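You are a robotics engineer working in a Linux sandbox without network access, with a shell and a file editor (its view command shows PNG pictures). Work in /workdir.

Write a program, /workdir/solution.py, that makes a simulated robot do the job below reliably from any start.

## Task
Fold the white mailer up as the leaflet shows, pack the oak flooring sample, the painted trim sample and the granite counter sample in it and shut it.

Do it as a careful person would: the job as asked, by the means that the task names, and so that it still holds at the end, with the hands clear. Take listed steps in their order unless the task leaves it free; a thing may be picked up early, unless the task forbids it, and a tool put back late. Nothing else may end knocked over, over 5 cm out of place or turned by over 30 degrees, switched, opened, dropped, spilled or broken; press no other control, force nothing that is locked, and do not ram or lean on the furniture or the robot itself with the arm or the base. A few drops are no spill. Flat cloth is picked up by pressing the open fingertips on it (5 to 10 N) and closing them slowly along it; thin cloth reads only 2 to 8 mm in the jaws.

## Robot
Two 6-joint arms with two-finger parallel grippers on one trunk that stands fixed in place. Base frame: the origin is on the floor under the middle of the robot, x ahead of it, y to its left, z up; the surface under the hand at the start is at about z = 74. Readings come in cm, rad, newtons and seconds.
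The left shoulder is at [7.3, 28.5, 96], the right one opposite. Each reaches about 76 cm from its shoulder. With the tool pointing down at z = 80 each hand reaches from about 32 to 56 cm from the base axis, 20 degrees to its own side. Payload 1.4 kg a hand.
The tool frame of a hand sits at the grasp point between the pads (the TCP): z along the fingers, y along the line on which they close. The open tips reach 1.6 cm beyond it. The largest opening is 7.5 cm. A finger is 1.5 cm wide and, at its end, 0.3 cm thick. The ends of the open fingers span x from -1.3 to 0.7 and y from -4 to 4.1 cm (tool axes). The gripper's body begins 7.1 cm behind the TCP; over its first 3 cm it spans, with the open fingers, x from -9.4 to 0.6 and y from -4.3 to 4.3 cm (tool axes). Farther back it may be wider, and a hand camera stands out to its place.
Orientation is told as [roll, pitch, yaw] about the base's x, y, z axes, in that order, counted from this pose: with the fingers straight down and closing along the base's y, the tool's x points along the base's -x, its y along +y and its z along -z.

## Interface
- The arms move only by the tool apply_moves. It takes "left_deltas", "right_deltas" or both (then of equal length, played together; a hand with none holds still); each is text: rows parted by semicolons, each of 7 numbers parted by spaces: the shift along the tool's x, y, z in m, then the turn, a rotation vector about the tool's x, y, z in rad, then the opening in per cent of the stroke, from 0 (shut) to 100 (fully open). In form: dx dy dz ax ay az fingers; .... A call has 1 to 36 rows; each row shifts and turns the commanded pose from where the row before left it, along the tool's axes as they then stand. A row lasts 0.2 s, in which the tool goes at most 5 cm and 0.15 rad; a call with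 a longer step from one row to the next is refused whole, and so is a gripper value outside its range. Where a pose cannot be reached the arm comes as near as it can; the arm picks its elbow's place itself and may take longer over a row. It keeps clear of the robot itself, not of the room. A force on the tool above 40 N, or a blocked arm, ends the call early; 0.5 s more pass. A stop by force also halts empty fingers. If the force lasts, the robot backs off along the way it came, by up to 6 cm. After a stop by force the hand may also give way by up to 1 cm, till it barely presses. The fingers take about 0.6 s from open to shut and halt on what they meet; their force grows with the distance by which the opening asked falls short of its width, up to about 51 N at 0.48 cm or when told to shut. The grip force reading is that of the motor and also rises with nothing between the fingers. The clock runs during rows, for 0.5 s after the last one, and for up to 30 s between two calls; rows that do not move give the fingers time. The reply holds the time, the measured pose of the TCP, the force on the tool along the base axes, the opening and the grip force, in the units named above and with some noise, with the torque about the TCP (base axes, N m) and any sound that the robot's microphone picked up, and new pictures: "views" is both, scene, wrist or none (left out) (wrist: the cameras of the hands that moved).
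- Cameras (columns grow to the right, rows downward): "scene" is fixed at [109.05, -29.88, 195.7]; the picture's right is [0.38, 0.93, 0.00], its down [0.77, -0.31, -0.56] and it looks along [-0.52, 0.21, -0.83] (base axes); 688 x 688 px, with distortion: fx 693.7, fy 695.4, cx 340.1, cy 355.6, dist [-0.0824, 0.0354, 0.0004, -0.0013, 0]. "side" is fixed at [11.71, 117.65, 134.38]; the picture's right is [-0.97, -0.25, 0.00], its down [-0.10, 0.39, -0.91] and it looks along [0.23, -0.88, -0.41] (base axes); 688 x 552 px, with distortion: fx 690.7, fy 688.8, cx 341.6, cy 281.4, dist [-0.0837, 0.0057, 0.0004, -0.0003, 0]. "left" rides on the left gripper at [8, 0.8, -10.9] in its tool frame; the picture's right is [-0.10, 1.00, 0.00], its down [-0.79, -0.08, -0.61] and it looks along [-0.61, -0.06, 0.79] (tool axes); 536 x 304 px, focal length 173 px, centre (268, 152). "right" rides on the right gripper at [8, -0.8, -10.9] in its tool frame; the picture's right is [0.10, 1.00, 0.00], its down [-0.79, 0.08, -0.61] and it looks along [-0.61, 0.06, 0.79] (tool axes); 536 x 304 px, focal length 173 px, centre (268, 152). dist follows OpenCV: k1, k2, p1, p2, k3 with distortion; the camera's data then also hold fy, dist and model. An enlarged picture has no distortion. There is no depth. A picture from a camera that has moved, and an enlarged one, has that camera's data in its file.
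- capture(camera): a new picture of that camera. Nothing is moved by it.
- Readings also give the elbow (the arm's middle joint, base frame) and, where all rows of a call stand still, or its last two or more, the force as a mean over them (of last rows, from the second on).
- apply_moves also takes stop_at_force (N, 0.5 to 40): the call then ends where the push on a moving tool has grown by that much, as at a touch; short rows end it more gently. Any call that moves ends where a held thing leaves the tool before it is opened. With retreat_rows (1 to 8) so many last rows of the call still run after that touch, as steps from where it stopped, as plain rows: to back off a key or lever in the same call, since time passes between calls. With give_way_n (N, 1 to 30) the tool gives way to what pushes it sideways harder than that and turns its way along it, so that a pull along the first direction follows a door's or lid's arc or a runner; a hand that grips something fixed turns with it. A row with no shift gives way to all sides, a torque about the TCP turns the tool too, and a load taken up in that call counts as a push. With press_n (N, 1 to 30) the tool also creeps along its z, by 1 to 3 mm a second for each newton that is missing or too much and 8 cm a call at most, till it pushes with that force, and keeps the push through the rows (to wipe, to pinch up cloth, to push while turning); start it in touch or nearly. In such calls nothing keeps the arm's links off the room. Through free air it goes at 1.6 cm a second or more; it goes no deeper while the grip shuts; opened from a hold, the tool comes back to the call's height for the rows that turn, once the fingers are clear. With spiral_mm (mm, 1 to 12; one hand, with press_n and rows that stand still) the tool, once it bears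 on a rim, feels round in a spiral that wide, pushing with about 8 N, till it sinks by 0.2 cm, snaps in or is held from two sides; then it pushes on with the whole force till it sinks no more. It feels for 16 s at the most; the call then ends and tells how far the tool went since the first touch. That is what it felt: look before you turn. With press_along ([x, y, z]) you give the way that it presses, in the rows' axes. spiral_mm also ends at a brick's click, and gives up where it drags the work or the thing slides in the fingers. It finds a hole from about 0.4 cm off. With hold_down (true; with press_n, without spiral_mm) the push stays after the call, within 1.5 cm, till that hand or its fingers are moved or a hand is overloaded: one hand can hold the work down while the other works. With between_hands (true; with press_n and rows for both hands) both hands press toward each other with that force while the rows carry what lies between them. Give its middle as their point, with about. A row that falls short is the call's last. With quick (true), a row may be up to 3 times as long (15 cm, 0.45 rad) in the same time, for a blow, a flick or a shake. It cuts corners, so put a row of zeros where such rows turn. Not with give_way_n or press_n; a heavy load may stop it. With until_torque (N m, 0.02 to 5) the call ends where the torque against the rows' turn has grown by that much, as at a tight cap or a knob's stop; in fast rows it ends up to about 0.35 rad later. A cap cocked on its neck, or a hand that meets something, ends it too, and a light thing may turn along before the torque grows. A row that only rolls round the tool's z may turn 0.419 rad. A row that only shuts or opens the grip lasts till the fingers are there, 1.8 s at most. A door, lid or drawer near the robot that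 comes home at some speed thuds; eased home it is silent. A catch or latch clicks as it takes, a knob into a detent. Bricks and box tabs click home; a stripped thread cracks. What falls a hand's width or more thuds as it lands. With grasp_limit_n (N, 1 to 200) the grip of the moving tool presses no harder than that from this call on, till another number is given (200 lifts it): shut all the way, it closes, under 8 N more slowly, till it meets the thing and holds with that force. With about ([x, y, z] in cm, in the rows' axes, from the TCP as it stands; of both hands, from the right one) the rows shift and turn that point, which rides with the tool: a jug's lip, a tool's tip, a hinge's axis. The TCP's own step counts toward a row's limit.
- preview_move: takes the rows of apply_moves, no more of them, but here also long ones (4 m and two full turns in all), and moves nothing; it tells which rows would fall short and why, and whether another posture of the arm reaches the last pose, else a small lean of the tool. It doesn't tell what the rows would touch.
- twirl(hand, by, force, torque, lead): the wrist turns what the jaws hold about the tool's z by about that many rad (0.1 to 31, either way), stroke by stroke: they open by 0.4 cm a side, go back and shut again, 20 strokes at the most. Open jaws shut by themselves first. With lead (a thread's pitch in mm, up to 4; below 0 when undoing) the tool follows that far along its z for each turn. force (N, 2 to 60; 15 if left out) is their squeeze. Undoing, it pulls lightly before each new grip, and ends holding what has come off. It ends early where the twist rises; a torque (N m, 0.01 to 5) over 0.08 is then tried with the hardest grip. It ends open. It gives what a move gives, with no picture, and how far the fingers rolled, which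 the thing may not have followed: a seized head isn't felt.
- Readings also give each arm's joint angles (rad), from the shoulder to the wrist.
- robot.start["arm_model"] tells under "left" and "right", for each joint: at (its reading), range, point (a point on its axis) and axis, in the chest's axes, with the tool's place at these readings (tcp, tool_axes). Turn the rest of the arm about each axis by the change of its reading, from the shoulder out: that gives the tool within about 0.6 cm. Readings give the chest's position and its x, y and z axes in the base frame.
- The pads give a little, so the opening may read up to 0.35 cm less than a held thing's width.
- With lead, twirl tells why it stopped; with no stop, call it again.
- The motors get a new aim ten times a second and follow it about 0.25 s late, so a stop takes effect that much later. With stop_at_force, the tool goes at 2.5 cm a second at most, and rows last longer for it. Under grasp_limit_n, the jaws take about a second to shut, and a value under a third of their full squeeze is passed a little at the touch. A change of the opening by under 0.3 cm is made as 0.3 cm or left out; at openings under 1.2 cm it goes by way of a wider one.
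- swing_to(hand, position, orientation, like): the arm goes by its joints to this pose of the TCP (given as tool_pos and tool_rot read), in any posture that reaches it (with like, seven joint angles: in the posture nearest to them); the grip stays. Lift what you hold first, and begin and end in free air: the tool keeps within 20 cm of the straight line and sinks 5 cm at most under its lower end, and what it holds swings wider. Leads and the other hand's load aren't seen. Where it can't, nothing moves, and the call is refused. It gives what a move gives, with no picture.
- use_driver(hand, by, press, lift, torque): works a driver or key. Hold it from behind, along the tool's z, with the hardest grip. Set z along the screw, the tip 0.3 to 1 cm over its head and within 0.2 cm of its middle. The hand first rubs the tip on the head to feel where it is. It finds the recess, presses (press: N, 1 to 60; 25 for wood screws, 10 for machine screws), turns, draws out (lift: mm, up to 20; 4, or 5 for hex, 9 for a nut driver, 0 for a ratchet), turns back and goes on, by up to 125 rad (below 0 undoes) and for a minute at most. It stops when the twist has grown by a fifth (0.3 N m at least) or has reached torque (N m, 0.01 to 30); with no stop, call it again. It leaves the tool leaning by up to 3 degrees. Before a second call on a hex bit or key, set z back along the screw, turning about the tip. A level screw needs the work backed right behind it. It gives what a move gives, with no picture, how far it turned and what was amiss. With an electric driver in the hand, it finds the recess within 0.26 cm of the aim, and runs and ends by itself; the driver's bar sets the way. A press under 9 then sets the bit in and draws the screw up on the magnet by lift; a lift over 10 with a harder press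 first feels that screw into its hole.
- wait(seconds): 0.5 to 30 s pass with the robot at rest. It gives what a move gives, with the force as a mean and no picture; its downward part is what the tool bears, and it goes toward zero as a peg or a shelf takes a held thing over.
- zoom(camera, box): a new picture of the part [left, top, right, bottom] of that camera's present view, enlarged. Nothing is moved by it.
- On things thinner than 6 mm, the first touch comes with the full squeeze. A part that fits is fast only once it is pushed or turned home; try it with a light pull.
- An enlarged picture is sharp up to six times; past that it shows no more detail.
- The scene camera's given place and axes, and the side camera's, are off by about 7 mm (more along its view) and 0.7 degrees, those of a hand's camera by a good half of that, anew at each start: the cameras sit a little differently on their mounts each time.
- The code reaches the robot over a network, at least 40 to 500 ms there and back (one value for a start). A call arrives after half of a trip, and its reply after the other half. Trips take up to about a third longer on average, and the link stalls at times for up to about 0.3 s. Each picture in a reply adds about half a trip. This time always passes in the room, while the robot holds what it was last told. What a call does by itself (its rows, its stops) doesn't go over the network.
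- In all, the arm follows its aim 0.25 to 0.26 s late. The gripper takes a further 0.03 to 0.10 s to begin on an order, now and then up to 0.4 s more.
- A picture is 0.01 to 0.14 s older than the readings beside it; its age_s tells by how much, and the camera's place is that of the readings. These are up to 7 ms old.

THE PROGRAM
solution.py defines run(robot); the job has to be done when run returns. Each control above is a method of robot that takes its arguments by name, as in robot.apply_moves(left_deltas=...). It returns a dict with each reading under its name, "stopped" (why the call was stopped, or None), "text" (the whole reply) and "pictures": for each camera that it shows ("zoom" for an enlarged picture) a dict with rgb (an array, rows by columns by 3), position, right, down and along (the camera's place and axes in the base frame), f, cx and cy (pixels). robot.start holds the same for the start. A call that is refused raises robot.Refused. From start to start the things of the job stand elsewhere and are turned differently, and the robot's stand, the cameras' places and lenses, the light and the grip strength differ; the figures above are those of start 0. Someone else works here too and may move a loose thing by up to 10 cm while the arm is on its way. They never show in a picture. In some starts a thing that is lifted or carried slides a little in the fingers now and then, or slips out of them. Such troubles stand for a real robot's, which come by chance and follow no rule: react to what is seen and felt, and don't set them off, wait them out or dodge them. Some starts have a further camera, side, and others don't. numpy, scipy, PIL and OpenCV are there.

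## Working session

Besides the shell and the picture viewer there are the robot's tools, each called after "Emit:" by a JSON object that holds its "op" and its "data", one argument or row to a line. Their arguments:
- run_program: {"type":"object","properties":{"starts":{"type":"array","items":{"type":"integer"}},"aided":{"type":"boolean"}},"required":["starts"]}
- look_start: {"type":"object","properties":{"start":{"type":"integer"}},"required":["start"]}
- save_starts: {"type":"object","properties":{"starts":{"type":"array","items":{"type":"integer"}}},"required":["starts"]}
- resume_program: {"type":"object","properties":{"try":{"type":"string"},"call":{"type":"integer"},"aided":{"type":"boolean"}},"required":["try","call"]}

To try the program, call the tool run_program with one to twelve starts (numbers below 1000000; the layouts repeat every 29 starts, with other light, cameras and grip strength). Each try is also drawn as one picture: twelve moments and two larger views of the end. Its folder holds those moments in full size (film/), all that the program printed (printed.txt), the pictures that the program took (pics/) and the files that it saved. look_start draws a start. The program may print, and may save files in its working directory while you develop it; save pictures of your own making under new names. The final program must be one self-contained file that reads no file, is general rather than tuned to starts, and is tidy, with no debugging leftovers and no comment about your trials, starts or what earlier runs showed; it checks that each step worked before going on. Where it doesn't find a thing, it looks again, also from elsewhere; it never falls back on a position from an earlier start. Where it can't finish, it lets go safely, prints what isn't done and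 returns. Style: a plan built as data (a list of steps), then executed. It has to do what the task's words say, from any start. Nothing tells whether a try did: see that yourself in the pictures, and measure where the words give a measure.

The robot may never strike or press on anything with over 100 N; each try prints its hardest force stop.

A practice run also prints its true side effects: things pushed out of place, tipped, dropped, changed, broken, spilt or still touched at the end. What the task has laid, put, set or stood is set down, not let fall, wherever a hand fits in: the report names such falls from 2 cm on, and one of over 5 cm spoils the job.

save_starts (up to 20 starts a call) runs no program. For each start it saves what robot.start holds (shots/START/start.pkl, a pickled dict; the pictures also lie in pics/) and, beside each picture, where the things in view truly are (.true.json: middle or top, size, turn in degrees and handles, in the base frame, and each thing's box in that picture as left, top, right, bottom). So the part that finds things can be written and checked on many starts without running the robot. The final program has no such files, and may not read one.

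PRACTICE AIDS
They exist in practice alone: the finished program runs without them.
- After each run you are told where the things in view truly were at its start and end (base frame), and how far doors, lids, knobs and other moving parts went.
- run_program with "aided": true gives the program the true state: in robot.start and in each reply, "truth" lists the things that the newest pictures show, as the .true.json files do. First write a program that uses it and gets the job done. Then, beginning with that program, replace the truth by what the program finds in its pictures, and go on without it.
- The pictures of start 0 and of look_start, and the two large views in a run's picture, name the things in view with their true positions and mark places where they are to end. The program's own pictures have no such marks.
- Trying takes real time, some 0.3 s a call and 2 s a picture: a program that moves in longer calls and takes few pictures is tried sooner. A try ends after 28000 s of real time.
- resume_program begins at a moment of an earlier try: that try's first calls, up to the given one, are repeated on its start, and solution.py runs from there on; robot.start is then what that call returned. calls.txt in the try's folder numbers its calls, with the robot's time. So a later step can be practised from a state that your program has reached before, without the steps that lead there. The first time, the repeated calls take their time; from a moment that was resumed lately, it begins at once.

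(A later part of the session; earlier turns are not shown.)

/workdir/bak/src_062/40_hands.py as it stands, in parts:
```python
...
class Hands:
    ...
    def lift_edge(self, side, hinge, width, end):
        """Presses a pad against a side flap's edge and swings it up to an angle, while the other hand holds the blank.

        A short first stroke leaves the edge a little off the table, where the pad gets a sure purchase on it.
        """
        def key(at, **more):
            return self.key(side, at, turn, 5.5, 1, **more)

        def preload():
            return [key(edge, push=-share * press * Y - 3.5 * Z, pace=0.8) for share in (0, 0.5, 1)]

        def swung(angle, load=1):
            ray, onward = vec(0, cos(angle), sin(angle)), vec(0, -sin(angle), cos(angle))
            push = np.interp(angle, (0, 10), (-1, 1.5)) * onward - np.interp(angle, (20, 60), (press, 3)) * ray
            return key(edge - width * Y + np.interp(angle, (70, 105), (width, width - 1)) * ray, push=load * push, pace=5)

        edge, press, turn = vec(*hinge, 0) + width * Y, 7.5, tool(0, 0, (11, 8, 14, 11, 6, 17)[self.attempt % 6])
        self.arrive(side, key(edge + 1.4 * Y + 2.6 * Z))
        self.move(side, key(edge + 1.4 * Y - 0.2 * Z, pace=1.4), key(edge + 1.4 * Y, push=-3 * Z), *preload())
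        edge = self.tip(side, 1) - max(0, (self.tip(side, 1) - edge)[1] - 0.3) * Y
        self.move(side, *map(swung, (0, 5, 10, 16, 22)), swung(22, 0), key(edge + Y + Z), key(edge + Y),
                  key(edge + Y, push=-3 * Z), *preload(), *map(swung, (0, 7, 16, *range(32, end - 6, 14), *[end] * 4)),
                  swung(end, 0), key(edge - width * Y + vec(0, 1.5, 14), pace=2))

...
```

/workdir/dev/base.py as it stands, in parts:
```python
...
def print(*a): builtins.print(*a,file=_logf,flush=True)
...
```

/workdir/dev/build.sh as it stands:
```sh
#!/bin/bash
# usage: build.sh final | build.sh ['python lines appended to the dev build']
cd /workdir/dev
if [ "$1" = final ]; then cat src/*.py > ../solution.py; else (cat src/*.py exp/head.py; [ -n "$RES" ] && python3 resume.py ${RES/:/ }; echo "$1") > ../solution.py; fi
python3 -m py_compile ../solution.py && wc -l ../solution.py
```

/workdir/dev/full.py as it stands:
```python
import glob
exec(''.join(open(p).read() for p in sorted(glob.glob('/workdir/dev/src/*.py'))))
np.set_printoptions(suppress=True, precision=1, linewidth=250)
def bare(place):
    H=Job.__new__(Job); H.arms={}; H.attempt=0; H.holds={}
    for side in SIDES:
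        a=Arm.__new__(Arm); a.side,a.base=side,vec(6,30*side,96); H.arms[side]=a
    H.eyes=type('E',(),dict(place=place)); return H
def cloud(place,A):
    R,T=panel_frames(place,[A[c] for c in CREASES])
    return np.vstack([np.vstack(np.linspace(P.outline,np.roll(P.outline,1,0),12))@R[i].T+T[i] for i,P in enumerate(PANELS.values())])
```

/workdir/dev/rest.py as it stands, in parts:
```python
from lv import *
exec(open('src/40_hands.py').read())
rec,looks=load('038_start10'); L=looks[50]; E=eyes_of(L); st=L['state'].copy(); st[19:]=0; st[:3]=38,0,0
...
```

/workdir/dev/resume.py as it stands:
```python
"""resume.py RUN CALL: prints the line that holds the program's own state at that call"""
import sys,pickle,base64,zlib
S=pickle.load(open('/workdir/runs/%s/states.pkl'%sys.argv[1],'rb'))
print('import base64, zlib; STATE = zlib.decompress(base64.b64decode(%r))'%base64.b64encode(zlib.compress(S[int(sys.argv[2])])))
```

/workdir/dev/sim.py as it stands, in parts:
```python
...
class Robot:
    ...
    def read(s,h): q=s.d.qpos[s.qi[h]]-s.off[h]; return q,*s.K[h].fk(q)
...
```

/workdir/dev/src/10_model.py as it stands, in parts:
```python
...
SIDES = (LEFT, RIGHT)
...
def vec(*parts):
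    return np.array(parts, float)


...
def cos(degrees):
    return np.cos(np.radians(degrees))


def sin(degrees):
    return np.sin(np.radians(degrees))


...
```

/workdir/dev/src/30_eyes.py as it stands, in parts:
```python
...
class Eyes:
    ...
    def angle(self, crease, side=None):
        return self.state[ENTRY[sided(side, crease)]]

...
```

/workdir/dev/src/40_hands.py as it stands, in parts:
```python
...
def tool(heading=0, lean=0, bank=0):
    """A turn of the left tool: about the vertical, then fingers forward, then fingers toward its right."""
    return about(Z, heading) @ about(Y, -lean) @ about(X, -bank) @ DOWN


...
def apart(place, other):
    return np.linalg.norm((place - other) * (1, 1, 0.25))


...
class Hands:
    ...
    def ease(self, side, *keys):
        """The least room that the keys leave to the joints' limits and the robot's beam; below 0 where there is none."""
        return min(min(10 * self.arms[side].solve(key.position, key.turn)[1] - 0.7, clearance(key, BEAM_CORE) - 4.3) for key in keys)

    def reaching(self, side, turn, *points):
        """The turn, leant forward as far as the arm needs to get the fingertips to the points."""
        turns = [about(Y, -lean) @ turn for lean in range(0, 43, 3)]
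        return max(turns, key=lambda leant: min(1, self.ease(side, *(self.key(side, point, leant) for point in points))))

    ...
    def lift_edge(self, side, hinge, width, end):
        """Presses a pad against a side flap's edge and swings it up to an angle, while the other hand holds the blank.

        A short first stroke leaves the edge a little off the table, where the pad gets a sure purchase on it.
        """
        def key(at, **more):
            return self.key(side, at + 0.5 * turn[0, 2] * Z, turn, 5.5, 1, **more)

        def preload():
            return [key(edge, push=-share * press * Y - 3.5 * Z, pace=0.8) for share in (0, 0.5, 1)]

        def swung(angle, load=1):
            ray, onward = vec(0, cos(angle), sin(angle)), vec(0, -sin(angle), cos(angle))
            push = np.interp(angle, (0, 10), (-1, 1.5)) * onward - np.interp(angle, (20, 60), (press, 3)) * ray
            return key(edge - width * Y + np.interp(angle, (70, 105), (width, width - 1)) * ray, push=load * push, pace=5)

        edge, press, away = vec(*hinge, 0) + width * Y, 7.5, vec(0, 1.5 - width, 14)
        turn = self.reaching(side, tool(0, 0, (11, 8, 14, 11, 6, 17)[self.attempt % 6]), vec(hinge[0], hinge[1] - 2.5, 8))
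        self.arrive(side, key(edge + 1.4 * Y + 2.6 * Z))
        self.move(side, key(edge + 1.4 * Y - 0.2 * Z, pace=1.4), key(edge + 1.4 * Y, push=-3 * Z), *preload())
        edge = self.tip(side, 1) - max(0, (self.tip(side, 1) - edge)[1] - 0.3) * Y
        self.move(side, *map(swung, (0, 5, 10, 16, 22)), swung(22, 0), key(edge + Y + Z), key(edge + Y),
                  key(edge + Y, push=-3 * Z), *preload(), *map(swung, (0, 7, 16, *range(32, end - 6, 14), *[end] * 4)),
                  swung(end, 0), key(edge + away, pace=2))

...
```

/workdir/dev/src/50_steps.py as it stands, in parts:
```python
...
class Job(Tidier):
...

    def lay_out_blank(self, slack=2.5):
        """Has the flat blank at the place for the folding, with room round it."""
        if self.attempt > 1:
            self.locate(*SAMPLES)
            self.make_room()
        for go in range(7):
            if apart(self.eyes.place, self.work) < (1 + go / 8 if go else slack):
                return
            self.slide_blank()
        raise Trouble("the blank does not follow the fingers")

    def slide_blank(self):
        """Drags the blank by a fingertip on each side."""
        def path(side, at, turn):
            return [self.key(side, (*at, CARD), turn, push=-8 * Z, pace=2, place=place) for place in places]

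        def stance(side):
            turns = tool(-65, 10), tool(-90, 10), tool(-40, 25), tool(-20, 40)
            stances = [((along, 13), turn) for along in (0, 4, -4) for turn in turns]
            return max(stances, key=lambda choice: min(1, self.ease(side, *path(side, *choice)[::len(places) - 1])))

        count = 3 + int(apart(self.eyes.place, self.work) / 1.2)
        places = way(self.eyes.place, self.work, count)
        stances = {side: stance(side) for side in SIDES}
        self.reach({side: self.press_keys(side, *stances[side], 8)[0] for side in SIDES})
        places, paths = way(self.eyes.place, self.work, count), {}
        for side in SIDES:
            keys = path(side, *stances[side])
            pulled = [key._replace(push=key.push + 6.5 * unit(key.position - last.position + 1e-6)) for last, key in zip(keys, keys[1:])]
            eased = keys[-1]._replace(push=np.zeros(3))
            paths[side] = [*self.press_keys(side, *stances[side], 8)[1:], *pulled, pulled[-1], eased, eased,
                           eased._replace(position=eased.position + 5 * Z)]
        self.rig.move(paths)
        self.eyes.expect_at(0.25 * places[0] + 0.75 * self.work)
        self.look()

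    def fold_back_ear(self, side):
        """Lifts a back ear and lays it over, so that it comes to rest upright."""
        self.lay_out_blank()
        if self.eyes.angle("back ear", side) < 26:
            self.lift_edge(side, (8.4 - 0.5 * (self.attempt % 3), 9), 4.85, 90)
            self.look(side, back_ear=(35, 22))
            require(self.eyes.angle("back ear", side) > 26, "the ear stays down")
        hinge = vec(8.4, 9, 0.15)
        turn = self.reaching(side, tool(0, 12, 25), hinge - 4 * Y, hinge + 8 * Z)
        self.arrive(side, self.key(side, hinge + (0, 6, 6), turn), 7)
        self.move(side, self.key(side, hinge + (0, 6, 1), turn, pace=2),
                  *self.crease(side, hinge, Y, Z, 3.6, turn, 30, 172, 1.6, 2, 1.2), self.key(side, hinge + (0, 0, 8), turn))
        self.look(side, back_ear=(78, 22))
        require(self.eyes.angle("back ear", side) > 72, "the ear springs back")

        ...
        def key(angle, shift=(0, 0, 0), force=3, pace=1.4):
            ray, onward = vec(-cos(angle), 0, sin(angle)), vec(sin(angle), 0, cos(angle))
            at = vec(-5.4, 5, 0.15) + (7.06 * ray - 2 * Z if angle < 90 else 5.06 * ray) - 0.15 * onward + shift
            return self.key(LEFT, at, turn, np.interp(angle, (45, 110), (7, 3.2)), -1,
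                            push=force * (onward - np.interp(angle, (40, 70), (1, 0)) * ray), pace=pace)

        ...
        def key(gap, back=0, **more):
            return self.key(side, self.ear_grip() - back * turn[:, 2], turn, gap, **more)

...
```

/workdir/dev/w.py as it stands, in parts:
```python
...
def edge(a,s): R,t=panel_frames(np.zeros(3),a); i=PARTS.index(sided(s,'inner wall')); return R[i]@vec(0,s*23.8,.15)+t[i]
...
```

View /workdir/runs/067_start19/lift0.png

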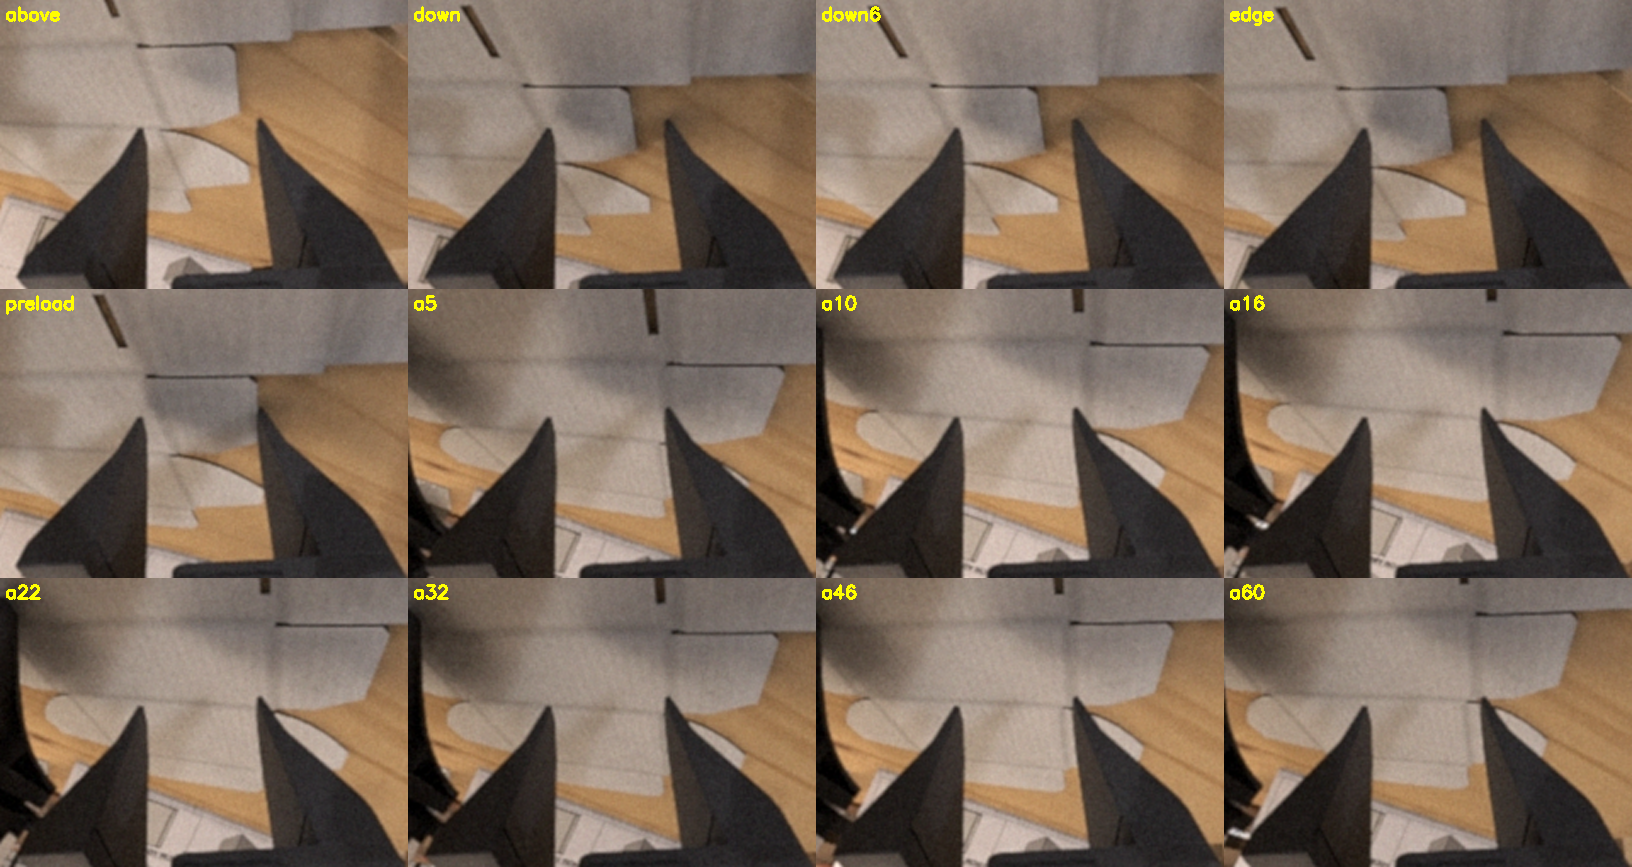

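```bash
cd /workdir/dev; python3 - <<'E'
p='src/40_hands.py'; s=open(p).read()
s=s.replace("""            return self.key(side, at + 0.5 * turn[0, 2] * Z, turn, 5.5, 1, **more)
""","""            return self.key(side, at, self.reaching(side, turn, at - 2.7 * Y), 5.5, 1, **more)
""")
s=s.replace("""        edge, press, away = vec(*hinge, 0) + width * Y, 7.5, vec(0, 1.5 - width, 14)
        turn = self.reaching(side, tool(0, 0, (11, 8, 14, 11, 6, 17)[self.attempt % 6]), vec(hinge[0], hinge[1] - 2.5, 8))
""","""        edge, press, turn = vec(*hinge, 0) + width * Y, 7.5, tool(0, 0, (11, 8, 14, 11, 6, 17)[self.attempt % 6])
""")
s=s.replace("swung(end, 0), key(edge + away, pace=2))","swung(end, 0), key(edge - width * Y + vec(0, 1.5, 14), pace=2))")
open(p,'w').write(s)
p='src/50_steps.py'; s=open(p).read()
s=s.replace('''    def lay_out_blank(self, slack=2.5):
        """Has the flat blank at the place for the folding, with room round it."""
''','''    def lay_out_blank(self, slack=2.5, nearer=0):
        """Has the flat blank at the place for the folding, or so much nearer, with room round it."""
''')
s=s.replace('''        for go in range(7):
            if apart(self.eyes.place, self.work) < (1 + go / 8 if go else slack):
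                return
            self.slide_blank()
''','''        goal = self.work - nearer * X
        for go in range(7):
            if apart(self.eyes.place, goal) < (1 + go / 8 if go else slack):
                return
            self.slide_blank(goal)
''')
a=s.index("    def slide_blank"); b=s.index("    def fold_back_ear")
s=s[:a]+s[a:b].replace("def slide_blank(self)","def slide_blank(self, goal)").replace("self.work","goal")+s[b:]
s=s.replace('''        """Lifts a back ear and lays it over, so that it comes to rest upright."""
        self.lay_out_blank()
        if self.eyes.angle("back ear", side) < 26:
''','''        """Lifts a back ear and lays it over, so that it comes to rest upright. Only an upright finger catches its edge."""
        lack = 2 - self.ease(side, self.key(side, (8.4, 11, 0), tool(0, 0, 11), place=self.work))
        self.lay_out_blank(nearer=np.clip(1.3 * lack, 0, 6))
        if self.eyes.angle("back ear", side) < 26:
''')
open(p,'w').write(s)
E
cat > x.py <<'E'
from full import *
for p in [(39.5,-14,0),(36,-14,0),(35,-14,0),(35,-14,-4),(36.5,-9,0),(35.5,-9,0),(39,0,0),(34.5,-9,0)]:
    H=bare(vec(*p)); t=tool(0,0,11)
    print(p,[round(H.ease(s,H.key(s,(8.4,11,0),t)),1) for s in SIDES],[round(np.degrees(np.arcsin(H.reaching(1,t,vec(8.4,9+4.85*cos(a)-2.7,4.85*sin(a)))[0,2]))) for a in (0,22,45,70,90)],round(np.degrees(np.arcsin(H.reaching(1,t,vec(8.4,7.8,14))[0,2]))))
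E
python3 x.py; RES=066_start19:71 ./build.sh "TRIES=3"
```

```text
(39.5, -14, 0) [np.float64(-1.3), np.float64(6.1)] [9, 9, 12, 15, 18] 21
(36, -14, 0) [np.float64(1.6), np.float64(7.3)] [0, 0, 3, 6, 9] 15
(35, -14, 0) [np.float64(2.4), np.float64(7.6)] [0, 0, 0, 3, 6] 12
(35, -14, -4) [np.float64(1.0), np.float64(8.1)] [0, 3, 3, 6, 9] 15
(36.5, -9, 0) [np.float64(3.7), np.float64(7.3)] [0, 0, 0, 0, 3] 6
(35.5, -9, 0) [np.float64(4.6), np.float64(7.6)] [0, 0, 0, 0, 0] 3
(39, 0, 0) [np.float64(4.9), np.float64(4.9)] [0, 0, 0, 0, 0] 3
(34.5, -9, 0) [np.float64(5.5), np.float64(7.9)] [0, 0, 0, 0, 0] 3
2037 ../solution.py
```

Emit:
{"op": "resume_program", "data": {
  "try": "066_start19",
  "call": 71,
  "aided": true
}}

```text
start 19: the program ran to its end; ended at 773 s after 373 calls; force stops 0; side effects: none; picture: runs/068_start19/film.png
truly, at the start (base frame, cm): white mailer middle [36.2, -24.5, 74.1], turned -137.0 degrees; oak flooring sample middle [70.8, -20.5, 74.8], turned -148.0 degrees; white mailer inside top [36.5, -24.8, 74.3], turned -137.0 degrees; painted trim sample middle [38.5, -55.9, 74.8], turned -26.0 degrees; granite counter sample middle [8.7, -46.8, 74.8], turned -77.0 degrees; white mailer left front ear middle [38.5, -10.3, 74.1], turned to -0.0 degrees (shut 90.0, open 0.0); white mailer front wall middle [30.1, -18.0, 74.1], turned to 0.0 degrees (shut 90.0, open 0.0); white mailer right inner wall middle [21.1, -38.6, 74.1], turned to 0.0 degrees (shut 90.0, open 0.0); white mailer left outer wall middle [45.7, -15.7, 74.1], turned to -0.0 degrees (shut 90.0, open 0.0); white mailer left wall top middle [48.5, -13.1, 74.1], turned to 0.0 degrees (shut 90.0, open 0.0); white mailer left inner wall middle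 [51.3, -10.5, 74.1], turned to 0.0 degrees (shut 90.0, open 0.0); white mailer right wall top middle [23.9, -36.0, 74.1], turned to 0.0 degrees (shut 90.0, open 0.0); white mailer right front ear middle [21.9, -25.9, 74.1], turned to -0.0 degrees (shut 90.0, open 0.0); white mailer right outer wall middle [26.8, -33.3, 74.1], turned to -0.0 degrees (shut 90.0, open 0.0); white mailer right back ear middle [33.9, -38.7, 74.1], turned to 0.0 degrees (shut 90.0, open 0.0); white mailer right lid wing middle [40.3, -44.9, 74.1], turned to 0.0 degrees (shut 90.0, open 0.0)
truly, at the end (base frame, cm): white mailer middle [38.3, -14.4, 74.1], turned -96.0 degrees; oak flooring sample middle [39.5, -14.9, 75.1], turned -98.0 degrees; white mailer inside top [38.7, -14.4, 74.3], turned -96.0 degrees; painted trim sample middle [38.7, -14.4, 76.7], turned 84.0 degrees; granite counter sample middle [38.7, -15.1, 78.3], turned 84.0 degrees; white mailer right wall top middle [37.4, -23.4, 81.3], turned to 90.2 degrees (shut 90.0, open 0.0); white mailer left wall top middle [39.2, -5.4, 81.3], turned to 89.5 degrees (shut 90.0, open 0.0); white mailer right front ear middle [34.3, -23.1, 77.6], turned to 89.5 degrees (shut 90.0, open 0.0); white mailer left front ear middle [36.1, -5.1, 77.6], turned to 89.5 degrees (shut 90.0, open 0.0); white mailer right outer wall middle [37.3, -23.7, 77.7], turned to 89.6 degrees (shut 90.0, open 0.0); white mailer left outer wall middle [39.2, -5.1, 77.7], turned to 89.6 degrees (shut 90.0, open 0.0); white mailer right inner wall middle [37.4, -23.0, 77.8], turned to 89.2 degrees (shut 90.0, open 0.0); white mailer right lid wing middle [37.6, -22.5, 78.4], turned to 91.8 degrees (shut 90.0, open 0.0); white mailer left inner wall middle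 [39.1, -5.8, 77.8], turned to 90.0 degrees (shut 90.0, open 0.0); white mailer left lid wing middle [39.3, -6.2, 78.4], turned to 89.2 degrees (shut 90.0, open 0.0); white mailer right back ear middle [40.3, -23.7, 77.5], turned to 89.5 degrees (shut 90.0, open 0.0)
truly, parts that move: white mailer left front ear turns from 90 (shut) to 0 (open) degrees: -0 at the start, -26 to 90 on the way, 89.5 at the end; white mailer front wall turns from 90 (shut) to 0 (open) degrees: 0 at the start, 0 to 146.1 on the way, 89.3 at the end; white mailer right inner wall turns from 90 (shut) to 0 (open) degrees: 0 at the start, 0 to 106.9 on the way, 89.2 at the end; white mailer left outer wall turns from 90 (shut) to 0 (open) degrees: -0 at the start, -0.7 to 90.4 on the way, 89.6 at the end; white mailer left wall top turns from 90 (shut) to 0 (open) degrees: 0 at the start, -1.1 to 90.8 on the way, 89.5 at the end; white mailer left inner wall turns from 90 (shut) to 0 (open) degrees: 0 at the start, -1 to 134 on the way, 90 at the end; white mailer right wall top turns from 90 (shut) to 0 (open) degrees: 0 at the start, 0 to 99.3 on the way, 90.2 at the end; white mailer right front ear turns from 90 (shut) to 0 (open) degrees: -0 at the start, -26 to 90 on the way, 89.5 at the end
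```

```bash
cd /workdir; grep -v "in reach$" runs/068_start19/log.txt | cut -c1-210
```

```text
== crease the left back ear call 0 t122
  L0 c4 t124 reach<slide_blank q0.94 [ 39.7 -14.3  -4. ] d [-0.2  1.4  2. ]
  L1 c8 t130 slide_blank<lay_out_blank q0.93 [ 37.2 -14.   -0.2] d [-0.2  1.3  1.8]
  L2 c12 t134 reach<slide_blank q0.92 [ 37.2 -14.   -0.1] d [-0.2  1.3  1.9]
  L3 c16 t141 slide_blank<lay_out_blank q0.91 [ 36.2 -13.9   0.9] d [-0.1  1.3  1.9]
  L4 c20 t146 reach<arrive q0.95 [ 36.2 -13.9   1. ] d [-0.1  1.3  2. ]
  L5 c26 t160 fold_back_ear q0.92 [ 36.2 -13.9   0.8] d [-0.1  1.3  1.8] lbe=41(40)
  L6 c30 t165 reach<arrive q0.95 [ 36.2 -13.9   1. ] d [-0.1  1.3  2. ]
  L7 c34 t173 fold_back_ear q0.93 [ 36.2 -14.    0.9] d [-0.1  1.2  1.9] lbe=93(92)
== crease the left inner wall call 34 t173
  L8 c38 t180 reach<slide_blank q0.90 [ 36.1 -14.1   0.9] d [-0.2  1.1  1.9]
  L9 c42 t186 slide_blank<lay_out_blank q0.92 [ 41.1 -14.    2.5] d [-0.2  1.4  1.5]
  L10 c46 t190 reach<slide_blank q0.93 [ 41.1 -14.    2.5] d [-0.2  1.4  1.5]
  L11 c50 t197 slide_blank<lay_out_blank q0.91 [ 40.  -14.2   2.6] d [-0.2  1.3  1.6]
  L12 c54 t203 reach<arrive q0.92 [ 39.9 -14.3   2.9] d [-0.3  1.2  1.9]
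  L13 c60 t217 lift_inner_wall q0.88 [ 39.9 -14.4   3. ] d [-0.3  1.2  2. ] lwt=18(8) liw=21(33)
== crease the right back ear call 60 t217
  L14 c64 t223 reach<arrive q0.93 [ 39.9 -14.4   3. ] d [-0.3  1.2  2. ]
  L15 c70 t237 fold_back_ear q0.94 [ 39.9 -14.4   3.1] d [-0.3  1.2  2.1] rbe=42(42)
  L16 c74 t241 reach<arrive q0.94 [ 39.9 -14.4   3. ] d [-0.3  1.2  2. ]
  L17 c78 t250 fold_back_ear q0.92 [ 39.9 -14.4   3.1] d [-0.3  1.2  2.1] rbe=93(92)
== crease the right inner wall call 78 t250
  L18 c82 t254 reach<arrive q0.93 [ 39.9 -14.4   3. ] d [-0.3  1.2  2. ]
  L19 c87 t266 lift_inner_wall q0.85 [ 39.9 -14.4   3. ] d [-0.3  1.2  2. ] rwt=20(32) riw=19(7)
== stand the front wall up call 87 t266
  L20 c91 t270 reach<arrive q0.90 [ 39.9 -14.4   3.1] d [-0.3  1.2  2.1] liw=28(32)
  L21 c98 t290 crease_front_wall<stand_front_wall q0.84 [ 40.5 -14.1   2.9] d [-0.3  1.1  1.9] fw=22 rwt=14(32) riw=27(8)
  L22 c102 t297 reach<arrive q0.91 [ 40.5 -14.1   2.9] d [-0.3  1.1  1.9] lwt=10
  L23 c111 t317 stand_front_wall q0.90 [ 40.5 -14.1   2.7] d [-0.4  1.1  1.7] fw=87(86) lfe=-12(-11) rfe=-11(-11)
== fold the right front ear in call 111 t317
  L24 c116 t328 reach<fold_front_ear q0.88 [ 40.5 -14.    2.5] d [-0.3  1.2  2.5]
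  L25 c120 t338 fold_front_ear q0.83 [ 40.5 -13.9   2.3] d [-0.3  1.3  2.3] liw=34(32) rfe=88(88)
== fold the left front ear in call 120 t338
  L26 c124 t342 reach<hold_front_wall q0.87 [ 40.4 -13.9   2.3] d [-0.4  1.3  2.3]
  L27 c130 t353 reach<fold_front_ear q0.86 [ 40.3 -13.9   1.9] d [-0.4  1.4  1.9] rwt=20(32)
  L28 c134 t363 fold_front_ear q0.83 [ 40.4 -13.9   1.6] d [-0.4  1.4  1.6] lfe=88(87)
== raise the back wall call 134 t363
  L29 c138 t366 reach<hold_front_wall q0.86 [ 40.4 -14.    1.7] d [-0.4  1.3  1.7]
  L30 c144 t380 reach<take_back_ear q0.90 [ 40.4 -13.9   1.6] d [-0.3  1.4  1.6] riw=20
  L31 c149 t388 swing_back_wall<raise_back_wall q0.83 [ 40.4 -13.9   1.6] d [-0.3  1.4  1.6] bw=48(47) lwt=4 riw=18(8)
  L32 c154 t397 reach<take_back_ear q0.88 [ 40.4 -13.9   1.7] d [-0.3  1.4  1.7]
  L33 c160 t407 reach<take_back_ear q0.90 [ 40.5 -14.    1.7] d [-0.2  1.3  2.7]
  L34 c165 t414 carry<raise_back_wall q0.90 [ 40.8 -14.    0.6] d [-0.1  1.2  2.6]
  L35 c171 t423 swing_back_wall<raise_back_wall q0.80 [ 40.6 -14.2   0.1] d [-0.4  1.1  2.1] bw=87(86)
== roll the left side over and lock it call 171 t423
  L36 c175 t428 reach<raise_side q0.80 [ 40.6 -14.3   0.1] d [-0.4  1.   2.1]
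  L37 c179 t437 raise_side<lock_side q0.81 [ 40.2 -15.    2.4] d [-0.4  1.1  2.4] low=18(19) lwt=10(9) rwt=27(32)
  L38 c183 t444 raise_side<lock_side q0.82 [ 40.1 -15.1   2.5] d [-0.5  1.   2.5] low=90(88) liw=49(49) rw=-7(1)
  L39 c187 t447 swing_back_wall<lock_side q0.77 [ 40.1 -15.1   2.5] d [-0.5  1.   2.5] riw=12
  L40 c191 t452 lock_side q0.76 [ 40.1 -15.3   2.8] d [-0.5  0.9  2.8] lwt=27(21) liw=100(108) rw=-13(1)
     call 196 heard: click, click
  L41 c200 t468 lock_side q0.78 [ 40.2 -15.3   2.6] d [-0.4  0.9  2.6] lwt=87(91) liw=93(90)
== roll the right side over and lock it call 200 t468
  L42 c205 t478 reach<raise_side q0.79 [ 40.1 -15.1   2.3] d [-0.5  1.1  2.3] rwt=34(32)
  L43 c209 t487 raise_side<lock_side q0.76 [ 40.1 -15.    2.2] d [-0.5  1.2  2.2] row=22(24) rw=-3
  L44 c213 t494 raise_side<lock_side q0.81 [ 40.1 -15.    2.3] d [-0.5  1.2  2.3] row=86(85) rwt=45(49) riw=18(13)
  L45 c217 t498 lock_side q0.84 [ 40.1 -15.    2.3] d [-0.5  1.2  2.3] rwt=27(99) riw=100(25)
     call 221 heard: click, click
  L46 c225 t512 lock_side q0.81 [ 40.1 -15.    2.3] d [-0.6  1.2  2.3] rwt=87(91) riw=93(89)
== stand the box free call 225 t512
  L47 c229 t516 carry<place_box q0.86 [ 40.3 -14.5   0.7] d [-0.5  1.2  1.7]
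  L48 c234 t522 place_box q0.87 [ 40.4 -14.8   0.8] d [-0.5  1.2  1.8]
== pack the oak flooring sample call 234 t522
  L49 c239 t530 find_sample<approach q0.79 [ 40.5 -14.9   1. ] d [-0.4  1.1  2. ] row=92
     find oak f [ 38.1 -65.6   6.4] d [1.5 1.  6.4]
  L50 c244 t541 lay_in<pack q0.78 [ 40.4 -14.9   0.9] d [-0.5  1.1  1.9]
== pack the painted trim sample call 250 t556
  L51 c255 t562 find_sample<approach q0.80 [ 39.7 -15.    0.7] d [-0.4  1.   2.7]
     find paint [ 38.2 -46.9 195.7] d [ 0.8  1.3 -0.3]
  L52 c260 t569 find_sample<approach q0.79 [ 39.7 -14.9   0.7] d [-0.4  1.1  2.7]
     find paint [ 38.2 -47.  197.5] d [0.9 1.2 1.5]
  L53 c265 t580 lay_in<pack q0.81 [ 39.7 -14.9   0.7] d [-0.4  1.1  2.7]
== pack the granite counter sample call 271 t594
  L54 c276 t600 find_sample<approach q0.77 [ 39.4 -14.9   0.4] d [-0.5  1.1  2.4]
     find grani [ 25.8 -58.5 -30. ] d [1.1 0.2 1. ]
  L55 c281 t614 lay_in<pack q0.80 [ 39.4 -14.9   0.4] d [-0.5  1.1  2.4]
== fold the tuck call 287 t628
  L56 c291 t634 reach<hold_lid q0.87 [ 39.5 -14.9   0.4] d [-0.4  1.1  2.4]
  L57 c295 t639 hold_lid<fold_tuck q0.84 [ 39.8 -15.2  -0. ] d [-0.4  1.   2. ] lwt=81(90)
  L58 c306 t657 carry<fold_tuck q0.76 [ 39.8 -14.   -1.7] d [-0.5  1.1  2.3] rw=176(172)
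  L59 c310 t661 reach<fold_tuck q0.86 [ 39.8 -14.   -1.4] d [-0.5  1.1  2.6]
  L60 c321 t682 fold_tuck q0.85 [ 40.6 -13.7  -2.1] d [-0.5  1.   1.9] tuck=87(85) low=97
== fold the wings call 321 t682
  L61 c325 t687 reach<pinch_wing q0.80 [ 40.6 -13.7  -2.3] d [-0.5  1.1  2.7]
  L62 c336 t706 fold_wings q0.89 [ 40.5 -13.7  -2.1] d [-0.4  1.1  1.9] low=97(90) lw=100(100) rw=104(104)
  L63 c340 t711 square_wings<fold_wings q0.77 [ 40.6 -13.6  -2.1] d [-0.3  1.2  1.9]
  L64 c344 t718 square_wings<fold_wings q0.78 [ 40.5 -13.5  -2.1] d [-0.4  1.3  1.9] rw=94(92)
  L65 c348 t724 square_wings<fold_wings q0.77 [ 40.5 -13.5  -2. ] d [-0.4  1.3  2. ]
== shut the lid call 349 t729
  L66 c353 t732 reach<lower_lid q0.76 [ 40.6 -13.4  -2.2] d [-0.3  1.4  1.8]
  L67 c358 t739 lower_lid<shut_lid q0.73 [ 39.9 -13.2   1.7] d [-0.4  1.5  2.7] lid=16(14) tuck=111(132) lwt=89(90) lw=93(87)
  L68 c362 t743 lower_lid<shut_lid q0.74 [ 38.6 -13.2  -1.7] d [-0.3  1.3  2.3] lid=33(33) tuck=114(139)
  L69 c366 t747 lower_lid<shut_lid q0.67 [ 38.1 -13.1  -4.2] d [-0.4  1.4  2.8] lid=64(66)
  L70 c373 t771 shut_lid q0.75 [ 38.  -13.1  -3.3] d [-0.3  1.3  2.7] lid=88 tuck=86
END t771 calls 373
```

View /workdir/runs/068_start19/film.png

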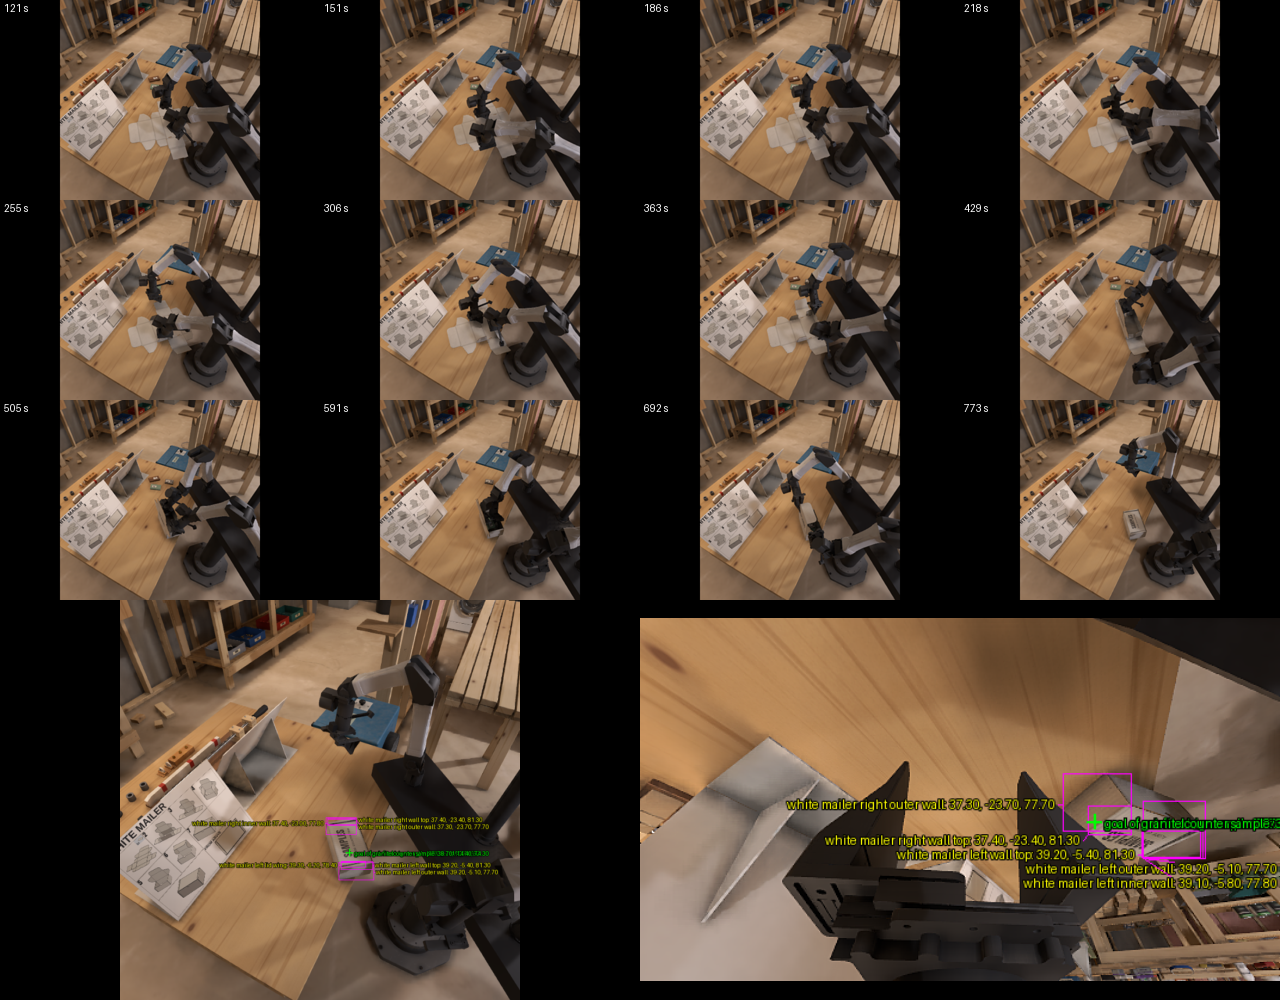

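```bash
cd /workdir/dev; cp -r src ../bak/src_068; ./build.sh "TRIES=5"
```

```text
2036 ../solution.py
```

Emit:
{"op": "run_program", "data": {
  "starts": [48,77,135,164,193,203,205,207,194,195,196,197],
  "aided": true
}}

```text
start 48: the program ran to its end; ended at 676 s after 503 calls; force stops 0; side effects: none; picture: runs/069_start48/film.png
truly, at the start (base frame, cm): white mailer middle [36.2, -24.5, 74.1], turned -137.0 degrees; oak flooring sample middle [70.7, -20.5, 74.8], turned -148.0 degrees; white mailer inside top [36.5, -24.8, 74.3], turned -137.0 degrees; painted trim sample middle [38.5, -55.9, 74.8], turned -26.0 degrees; granite counter sample middle [8.7, -46.8, 74.8], turned -77.0 degrees; white mailer left front ear middle [38.5, -10.3, 74.1], turned to -0.0 degrees (shut 90.0, open 0.0); white mailer right back ear middle [33.9, -38.8, 74.1], turned to 0.0 degrees (shut 90.0, open 0.0); white mailer right lid wing middle [40.3, -44.9, 74.1], turned to 0.0 degrees (shut 90.0, open 0.0); white mailer right inner wall middle [21.1, -38.6, 74.1], turned to 0.0 degrees (shut 90.0, open 0.0); white mailer right wall top middle [23.9, -36.0, 74.1], turned to 0.0 degrees (shut 90.0, open 0.0); white mailer front wall middle [30.1, -18.0, 74.1], turned to 0.0 degrees (shut 90.0, open 0.0); white mailer right outer wall middle [26.8, -33.3, 74.1], turned to -0.0 degrees (shut 90.0, open 0.0); white mailer back wall middle [42.3, -31.1, 74.1], turned to -0.0 degrees (shut 90.0, open 0.0); white mailer left outer wall middle [45.7, -15.8, 74.1], turned to -0.0 degrees (shut 90.0, open 0.0); white mailer lid middle [48.3, -37.5, 74.1], turned to -0.0 degrees (shut 90.0, open 0.0); white mailer left wall top middle [48.5,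 -13.1, 74.1], turned to 0.0 degrees (shut 90.0, open 0.0)
truly, at the end (base frame, cm): white mailer middle [41.2, -15.7, 74.1], turned -96.0 degrees; oak flooring sample middle [42.4, -17.0, 75.1], turned -95.0 degrees; white mailer inside top [41.6, -15.7, 74.3], turned -96.0 degrees; painted trim sample middle [41.9, -16.1, 76.7], turned 85.0 degrees; granite counter sample middle [41.6, -17.3, 78.3], turned 85.0 degrees; white mailer right wall top middle [40.3, -24.6, 81.3], turned to 90.1 degrees (shut 90.0, open 0.0); white mailer left wall top middle [42.1, -6.7, 81.3], turned to 88.7 degrees (shut 90.0, open 0.0); white mailer right front ear middle [37.3, -24.3, 77.6], turned to 89.5 degrees (shut 90.0, open 0.0); white mailer left front ear middle [39.1, -6.4, 77.6], turned to 89.5 degrees (shut 90.0, open 0.0); white mailer right outer wall middle [40.3, -25.0, 77.7], turned to 89.6 degrees (shut 90.0, open 0.0); white mailer left outer wall middle [42.2, -6.4, 77.7], turned to 89.6 degrees (shut 90.0, open 0.0); white mailer right inner wall middle [40.3, -24.3, 77.8], turned to 89.3 degrees (shut 90.0, open 0.0); white mailer right lid wing middle [40.6, -23.8, 78.4], turned to 90.7 degrees (shut 90.0, open 0.0); white mailer left inner wall middle [42.1, -7.1, 77.8], turned to 90.7 degrees (shut 90.0, open 0.0); white mailer left lid wing middle [42.2, -7.5, 78.4], turned to 89.2 degrees (shut 90.0, open 0.0); white mailer right back ear middle [43.2, -24.9, 77.5], turned to 89.5 degrees (shut 90.0, open 0.0)
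truly, parts that move: white mailer left front ear turns from 90 (shut) to 0 (open) degrees: -0 at the start, -48.9 to 90 on the way, 89.5 at the end; white mailer right back ear turns from 90 (shut) to 0 (open) degrees: 0 at the start, 0 to 96.7 on the way, 89.5 at the end; white mailer right lid wing turns from 90 (shut) to 0 (open) degrees: 0 at the start, -0.7 to 172 on the way, 90.7 at the end; white mailer right inner wall turns from 90 (shut) to 0 (open) degrees: 0 at the start, 0 to 107.7 on the way, 89.3 at the end; white mailer right wall top turns from 90 (shut) to 0 (open) degrees: 0 at the start, 0 to 98.3 on the way, 90.1 at the end; white mailer front wall turns from 90 (shut) to 0 (open) degrees: 0 at the start, 0 to 152.8 on the way, 89.3 at the end; white mailer right outer wall turns from 90 (shut) to 0 (open) degrees: -0 at the start, -0.1 to 90.3 on the way, 89.6 at the end; white mailer back wall turns from 90 (shut) to 0 (open) degrees: -0 at the start, -0.4 to 91.1 on the way, 91 at the end
The mailer is folded, packed and shut.

start 77: the program ran to its end; ended at 717 s after 513 calls; force stops 0; side effects: none; picture: runs/069_start77/film.png
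truly, at the start (base frame, cm): white mailer middle [36.2, -24.5, 74.1], turned -137.0 degrees; oak flooring sample middle [70.8, -20.5, 74.8], turned -148.0 degrees; white mailer inside top [36.5, -24.8, 74.3], turned -137.0 degrees; painted trim sample middle [38.5, -55.9, 74.8], turned -26.0 degrees; granite counter sample middle [8.7, -46.8, 74.8], turned -77.0 degrees; white mailer right outer wall middle [26.8, -33.3, 74.1], turned to -0.0 degrees (shut 90.0, open 0.0); white mailer right wall top middle [23.9, -36.0, 74.1], turned to 0.0 degrees (shut 90.0, open 0.0); white mailer right front ear middle [21.9, -25.9, 74.1], turned to -0.0 degrees (shut 90.0, open 0.0); white mailer right back ear middle [33.9, -38.7, 74.1], turned to 0.0 degrees (shut 90.0, open 0.0); white mailer right inner wall middle [21.1, -38.6, 74.1], turned to 0.0 degrees (shut 90.0, open 0.0); white mailer left front ear middle [38.5, -10.3, 74.1], turned to -0.0 degrees (shut 90.0, open 0.0); white mailer front wall middle [30.1, -18.0, 74.1], turned to 0.0 degrees (shut 90.0, open 0.0); white mailer back wall middle [42.3, -31.1, 74.1], turned to -0.0 degrees (shut 90.0, open 0.0); white mailer right lid wing middle [40.3, -44.9, 74.1], turned to 0.0 degrees (shut 90.0, open 0.0); white mailer lid middle [48.3, -37.5, 74.1], turned to -0.0 degrees (shut 90.0, open 0.0); white mailer left outer wall middle [45.7, -15.7, 74.1], turned to -0.0 degrees (shut 90.0, open 0.0)
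truly, at the end (base frame, cm): white mailer middle [43.2, -15.0, 74.1], turned -96.0 degrees; oak flooring sample middle [44.0, -15.7, 75.1], turned -98.0 degrees; white mailer inside top [43.6, -15.1, 74.3], turned -96.0 degrees; painted trim sample middle [43.2, -15.2, 76.7], turned 82.0 degrees; granite counter sample middle [45.7, -16.4, 78.3], turned 84.0 degrees; white mailer right wall top middle [42.2, -24.0, 81.3], turned to 90.2 degrees (shut 90.0, open 0.0); white mailer right front ear middle [39.2, -23.7, 77.6], turned to 89.5 degrees (shut 90.0, open 0.0); white mailer right outer wall middle [42.2, -24.3, 77.7], turned to 89.6 degrees (shut 90.0, open 0.0); white mailer left wall top middle [44.2, -6.1, 81.2], turned to 90.5 degrees (shut 90.0, open 0.0); white mailer left front ear middle [41.2, -5.7, 77.6], turned to 89.5 degrees (shut 90.0, open 0.0); white mailer right inner wall middle [42.2, -23.6, 77.8], turned to 89.2 degrees (shut 90.0, open 0.0); white mailer right lid wing middle [42.5, -23.1, 78.4], turned to 91.3 degrees (shut 90.0, open 0.0); white mailer left outer wall middle [44.2, -5.7, 77.7], turned to 89.6 degrees (shut 90.0, open 0.0); white mailer right back ear middle [45.1, -24.3, 77.5], turned to 89.5 degrees (shut 90.0, open 0.0); white mailer left inner wall middle [44.1, -6.4, 77.8], turned to 89.0 degrees (shut 90.0, open 0.0); white mailer left lid wing middle [44.3, -7.1, 78.4], turned to 93.8 degrees (shut 90.0, open 0.0)
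truly, parts that move: white mailer right outer wall turns from 90 (shut) to 0 (open) degrees: -0 at the start, -0.2 to 90.3 on the way, 89.6 at the end; white mailer right wall top turns from 90 (shut) to 0 (open) degrees: 0 at the start, 0 to 98.7 on the way, 90.2 at the end; white mailer right front ear turns from 90 (shut) to 0 (open) degrees: -0 at the start, -69.9 to 90.7 on the way, 89.5 at the end; white mailer right back ear turns from 90 (shut) to 0 (open) degrees: 0 at the start, 0 to 95 on the way, 89.5 at the end; white mailer right inner wall turns from 90 (shut) to 0 (open) degrees: 0 at the start, 0 to 105.1 on the way, 89.2 at the end; white mailer left front ear turns from 90 (shut) to 0 (open) degrees: -0 at the start, -69.9 to 90 on the way, 89.5 at the end; white mailer front wall turns from 90 (shut) to 0 (open) degrees: 0 at the start, 0 to 158.9 on the way, 89.3 at the end; white mailer back wall turns from 90 (shut) to 0 (open) degrees: -0 at the start, -0.4 to 91.1 on the way, 91 at the end
The mailer is folded, packed and shut.

start 135: the program ran to its end; ended at 748 s after 480 calls; force stops 1, the hardest at 40 N; side effects: none; picture: runs/069_start135/film.png
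truly, at the start (base frame, cm): white mailer middle [36.2, -24.5, 74.1], turned -137.0 degrees; oak flooring sample middle [70.8, -20.5, 74.8], turned -148.0 degrees; white mailer inside top [36.5, -24.8, 74.3], turned -137.0 degrees; painted trim sample middle [38.5, -55.9, 74.8], turned -26.0 degrees; white mailer right outer wall middle [26.8, -33.3, 74.1], turned to -0.0 degrees (shut 90.0, open 0.0); white mailer right front ear middle [21.9, -25.9, 74.1], turned to -0.0 degrees (shut 90.0, open 0.0); white mailer right wall top middle [23.9, -36.0, 74.1], turned to 0.0 degrees (shut 90.0, open 0.0); white mailer front wall middle [30.1, -18.0, 74.1], turned to 0.0 degrees (shut 90.0, open 0.0); white mailer right inner wall middle [21.1, -38.6, 74.1], turned to 0.0 degrees (shut 90.0, open 0.0); white mailer right back ear middle [33.9, -38.7, 74.1], turned to 0.0 degrees (shut 90.0, open 0.0); white mailer left front ear middle [38.5, -10.3, 74.1], turned to -0.0 degrees (shut 90.0, open 0.0); white mailer back wall middle [42.3, -31.1, 74.1], turned to -0.0 degrees (shut 90.0, open 0.0); white mailer right lid wing middle [40.3, -44.9, 74.1], turned to 0.0 degrees (shut 90.0, open 0.0); white mailer left outer wall middle [45.7, -15.7, 74.1], turned to -0.0 degrees (shut 90.0, open 0.0); white mailer lid middle [48.3, -37.5, 74.1], turned to -0.0 degrees (shut 90.0, open 0.0); white mailer left wall top middle [48.5, -13.1, 74.1], turned to 0.0 degrees (shut 90.0, open 0.0)
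truly, at the end (base frame, cm): white mailer middle [41.0, -15.5, 74.1], turned -90.0 degrees; oak flooring sample middle [42.4, -16.2, 75.1], turned -94.0 degrees; white mailer inside top [41.4, -15.5, 74.3], turned -90.0 degrees; painted trim sample middle [41.7, -15.3, 76.7], turned -91.0 degrees; white mailer right wall top middle [40.9, -24.5, 81.3], turned to 88.2 degrees (shut 90.0, open 0.0); white mailer left wall top middle [41.1, -6.5, 81.3], turned to 90.2 degrees (shut 90.0, open 0.0); white mailer right front ear middle [37.9, -24.5, 77.6], turned to 89.5 degrees (shut 90.0, open 0.0); white mailer left front ear middle [38.1, -6.4, 77.6], turned to 89.5 degrees (shut 90.0, open 0.0); white mailer right outer wall middle [40.9, -24.8, 77.7], turned to 89.6 degrees (shut 90.0, open 0.0); white mailer left outer wall middle [41.1, -6.1, 77.7], turned to 89.6 degrees (shut 90.0, open 0.0); white mailer right inner wall middle [40.9, -24.1, 77.8], turned to 91.2 degrees (shut 90.0, open 0.0); white mailer left inner wall middle [41.1, -6.8, 77.8], turned to 89.2 degrees (shut 90.0, open 0.0); white mailer right lid wing middle [41.1, -23.6, 78.4], turned to 92.4 degrees (shut 90.0, open 0.0); white mailer left lid wing middle [41.3, -7.5, 78.4], turned to 94.7 degrees (shut 90.0, open 0.0); white mailer right back ear middle [43.9, -24.5, 77.5], turned to 89.5 degrees (shut 90.0, open 0.0); white mailer left back ear middle [44.0, -6.5, 77.5], turned to 89.5 degrees (shut 90.0, open 0.0)
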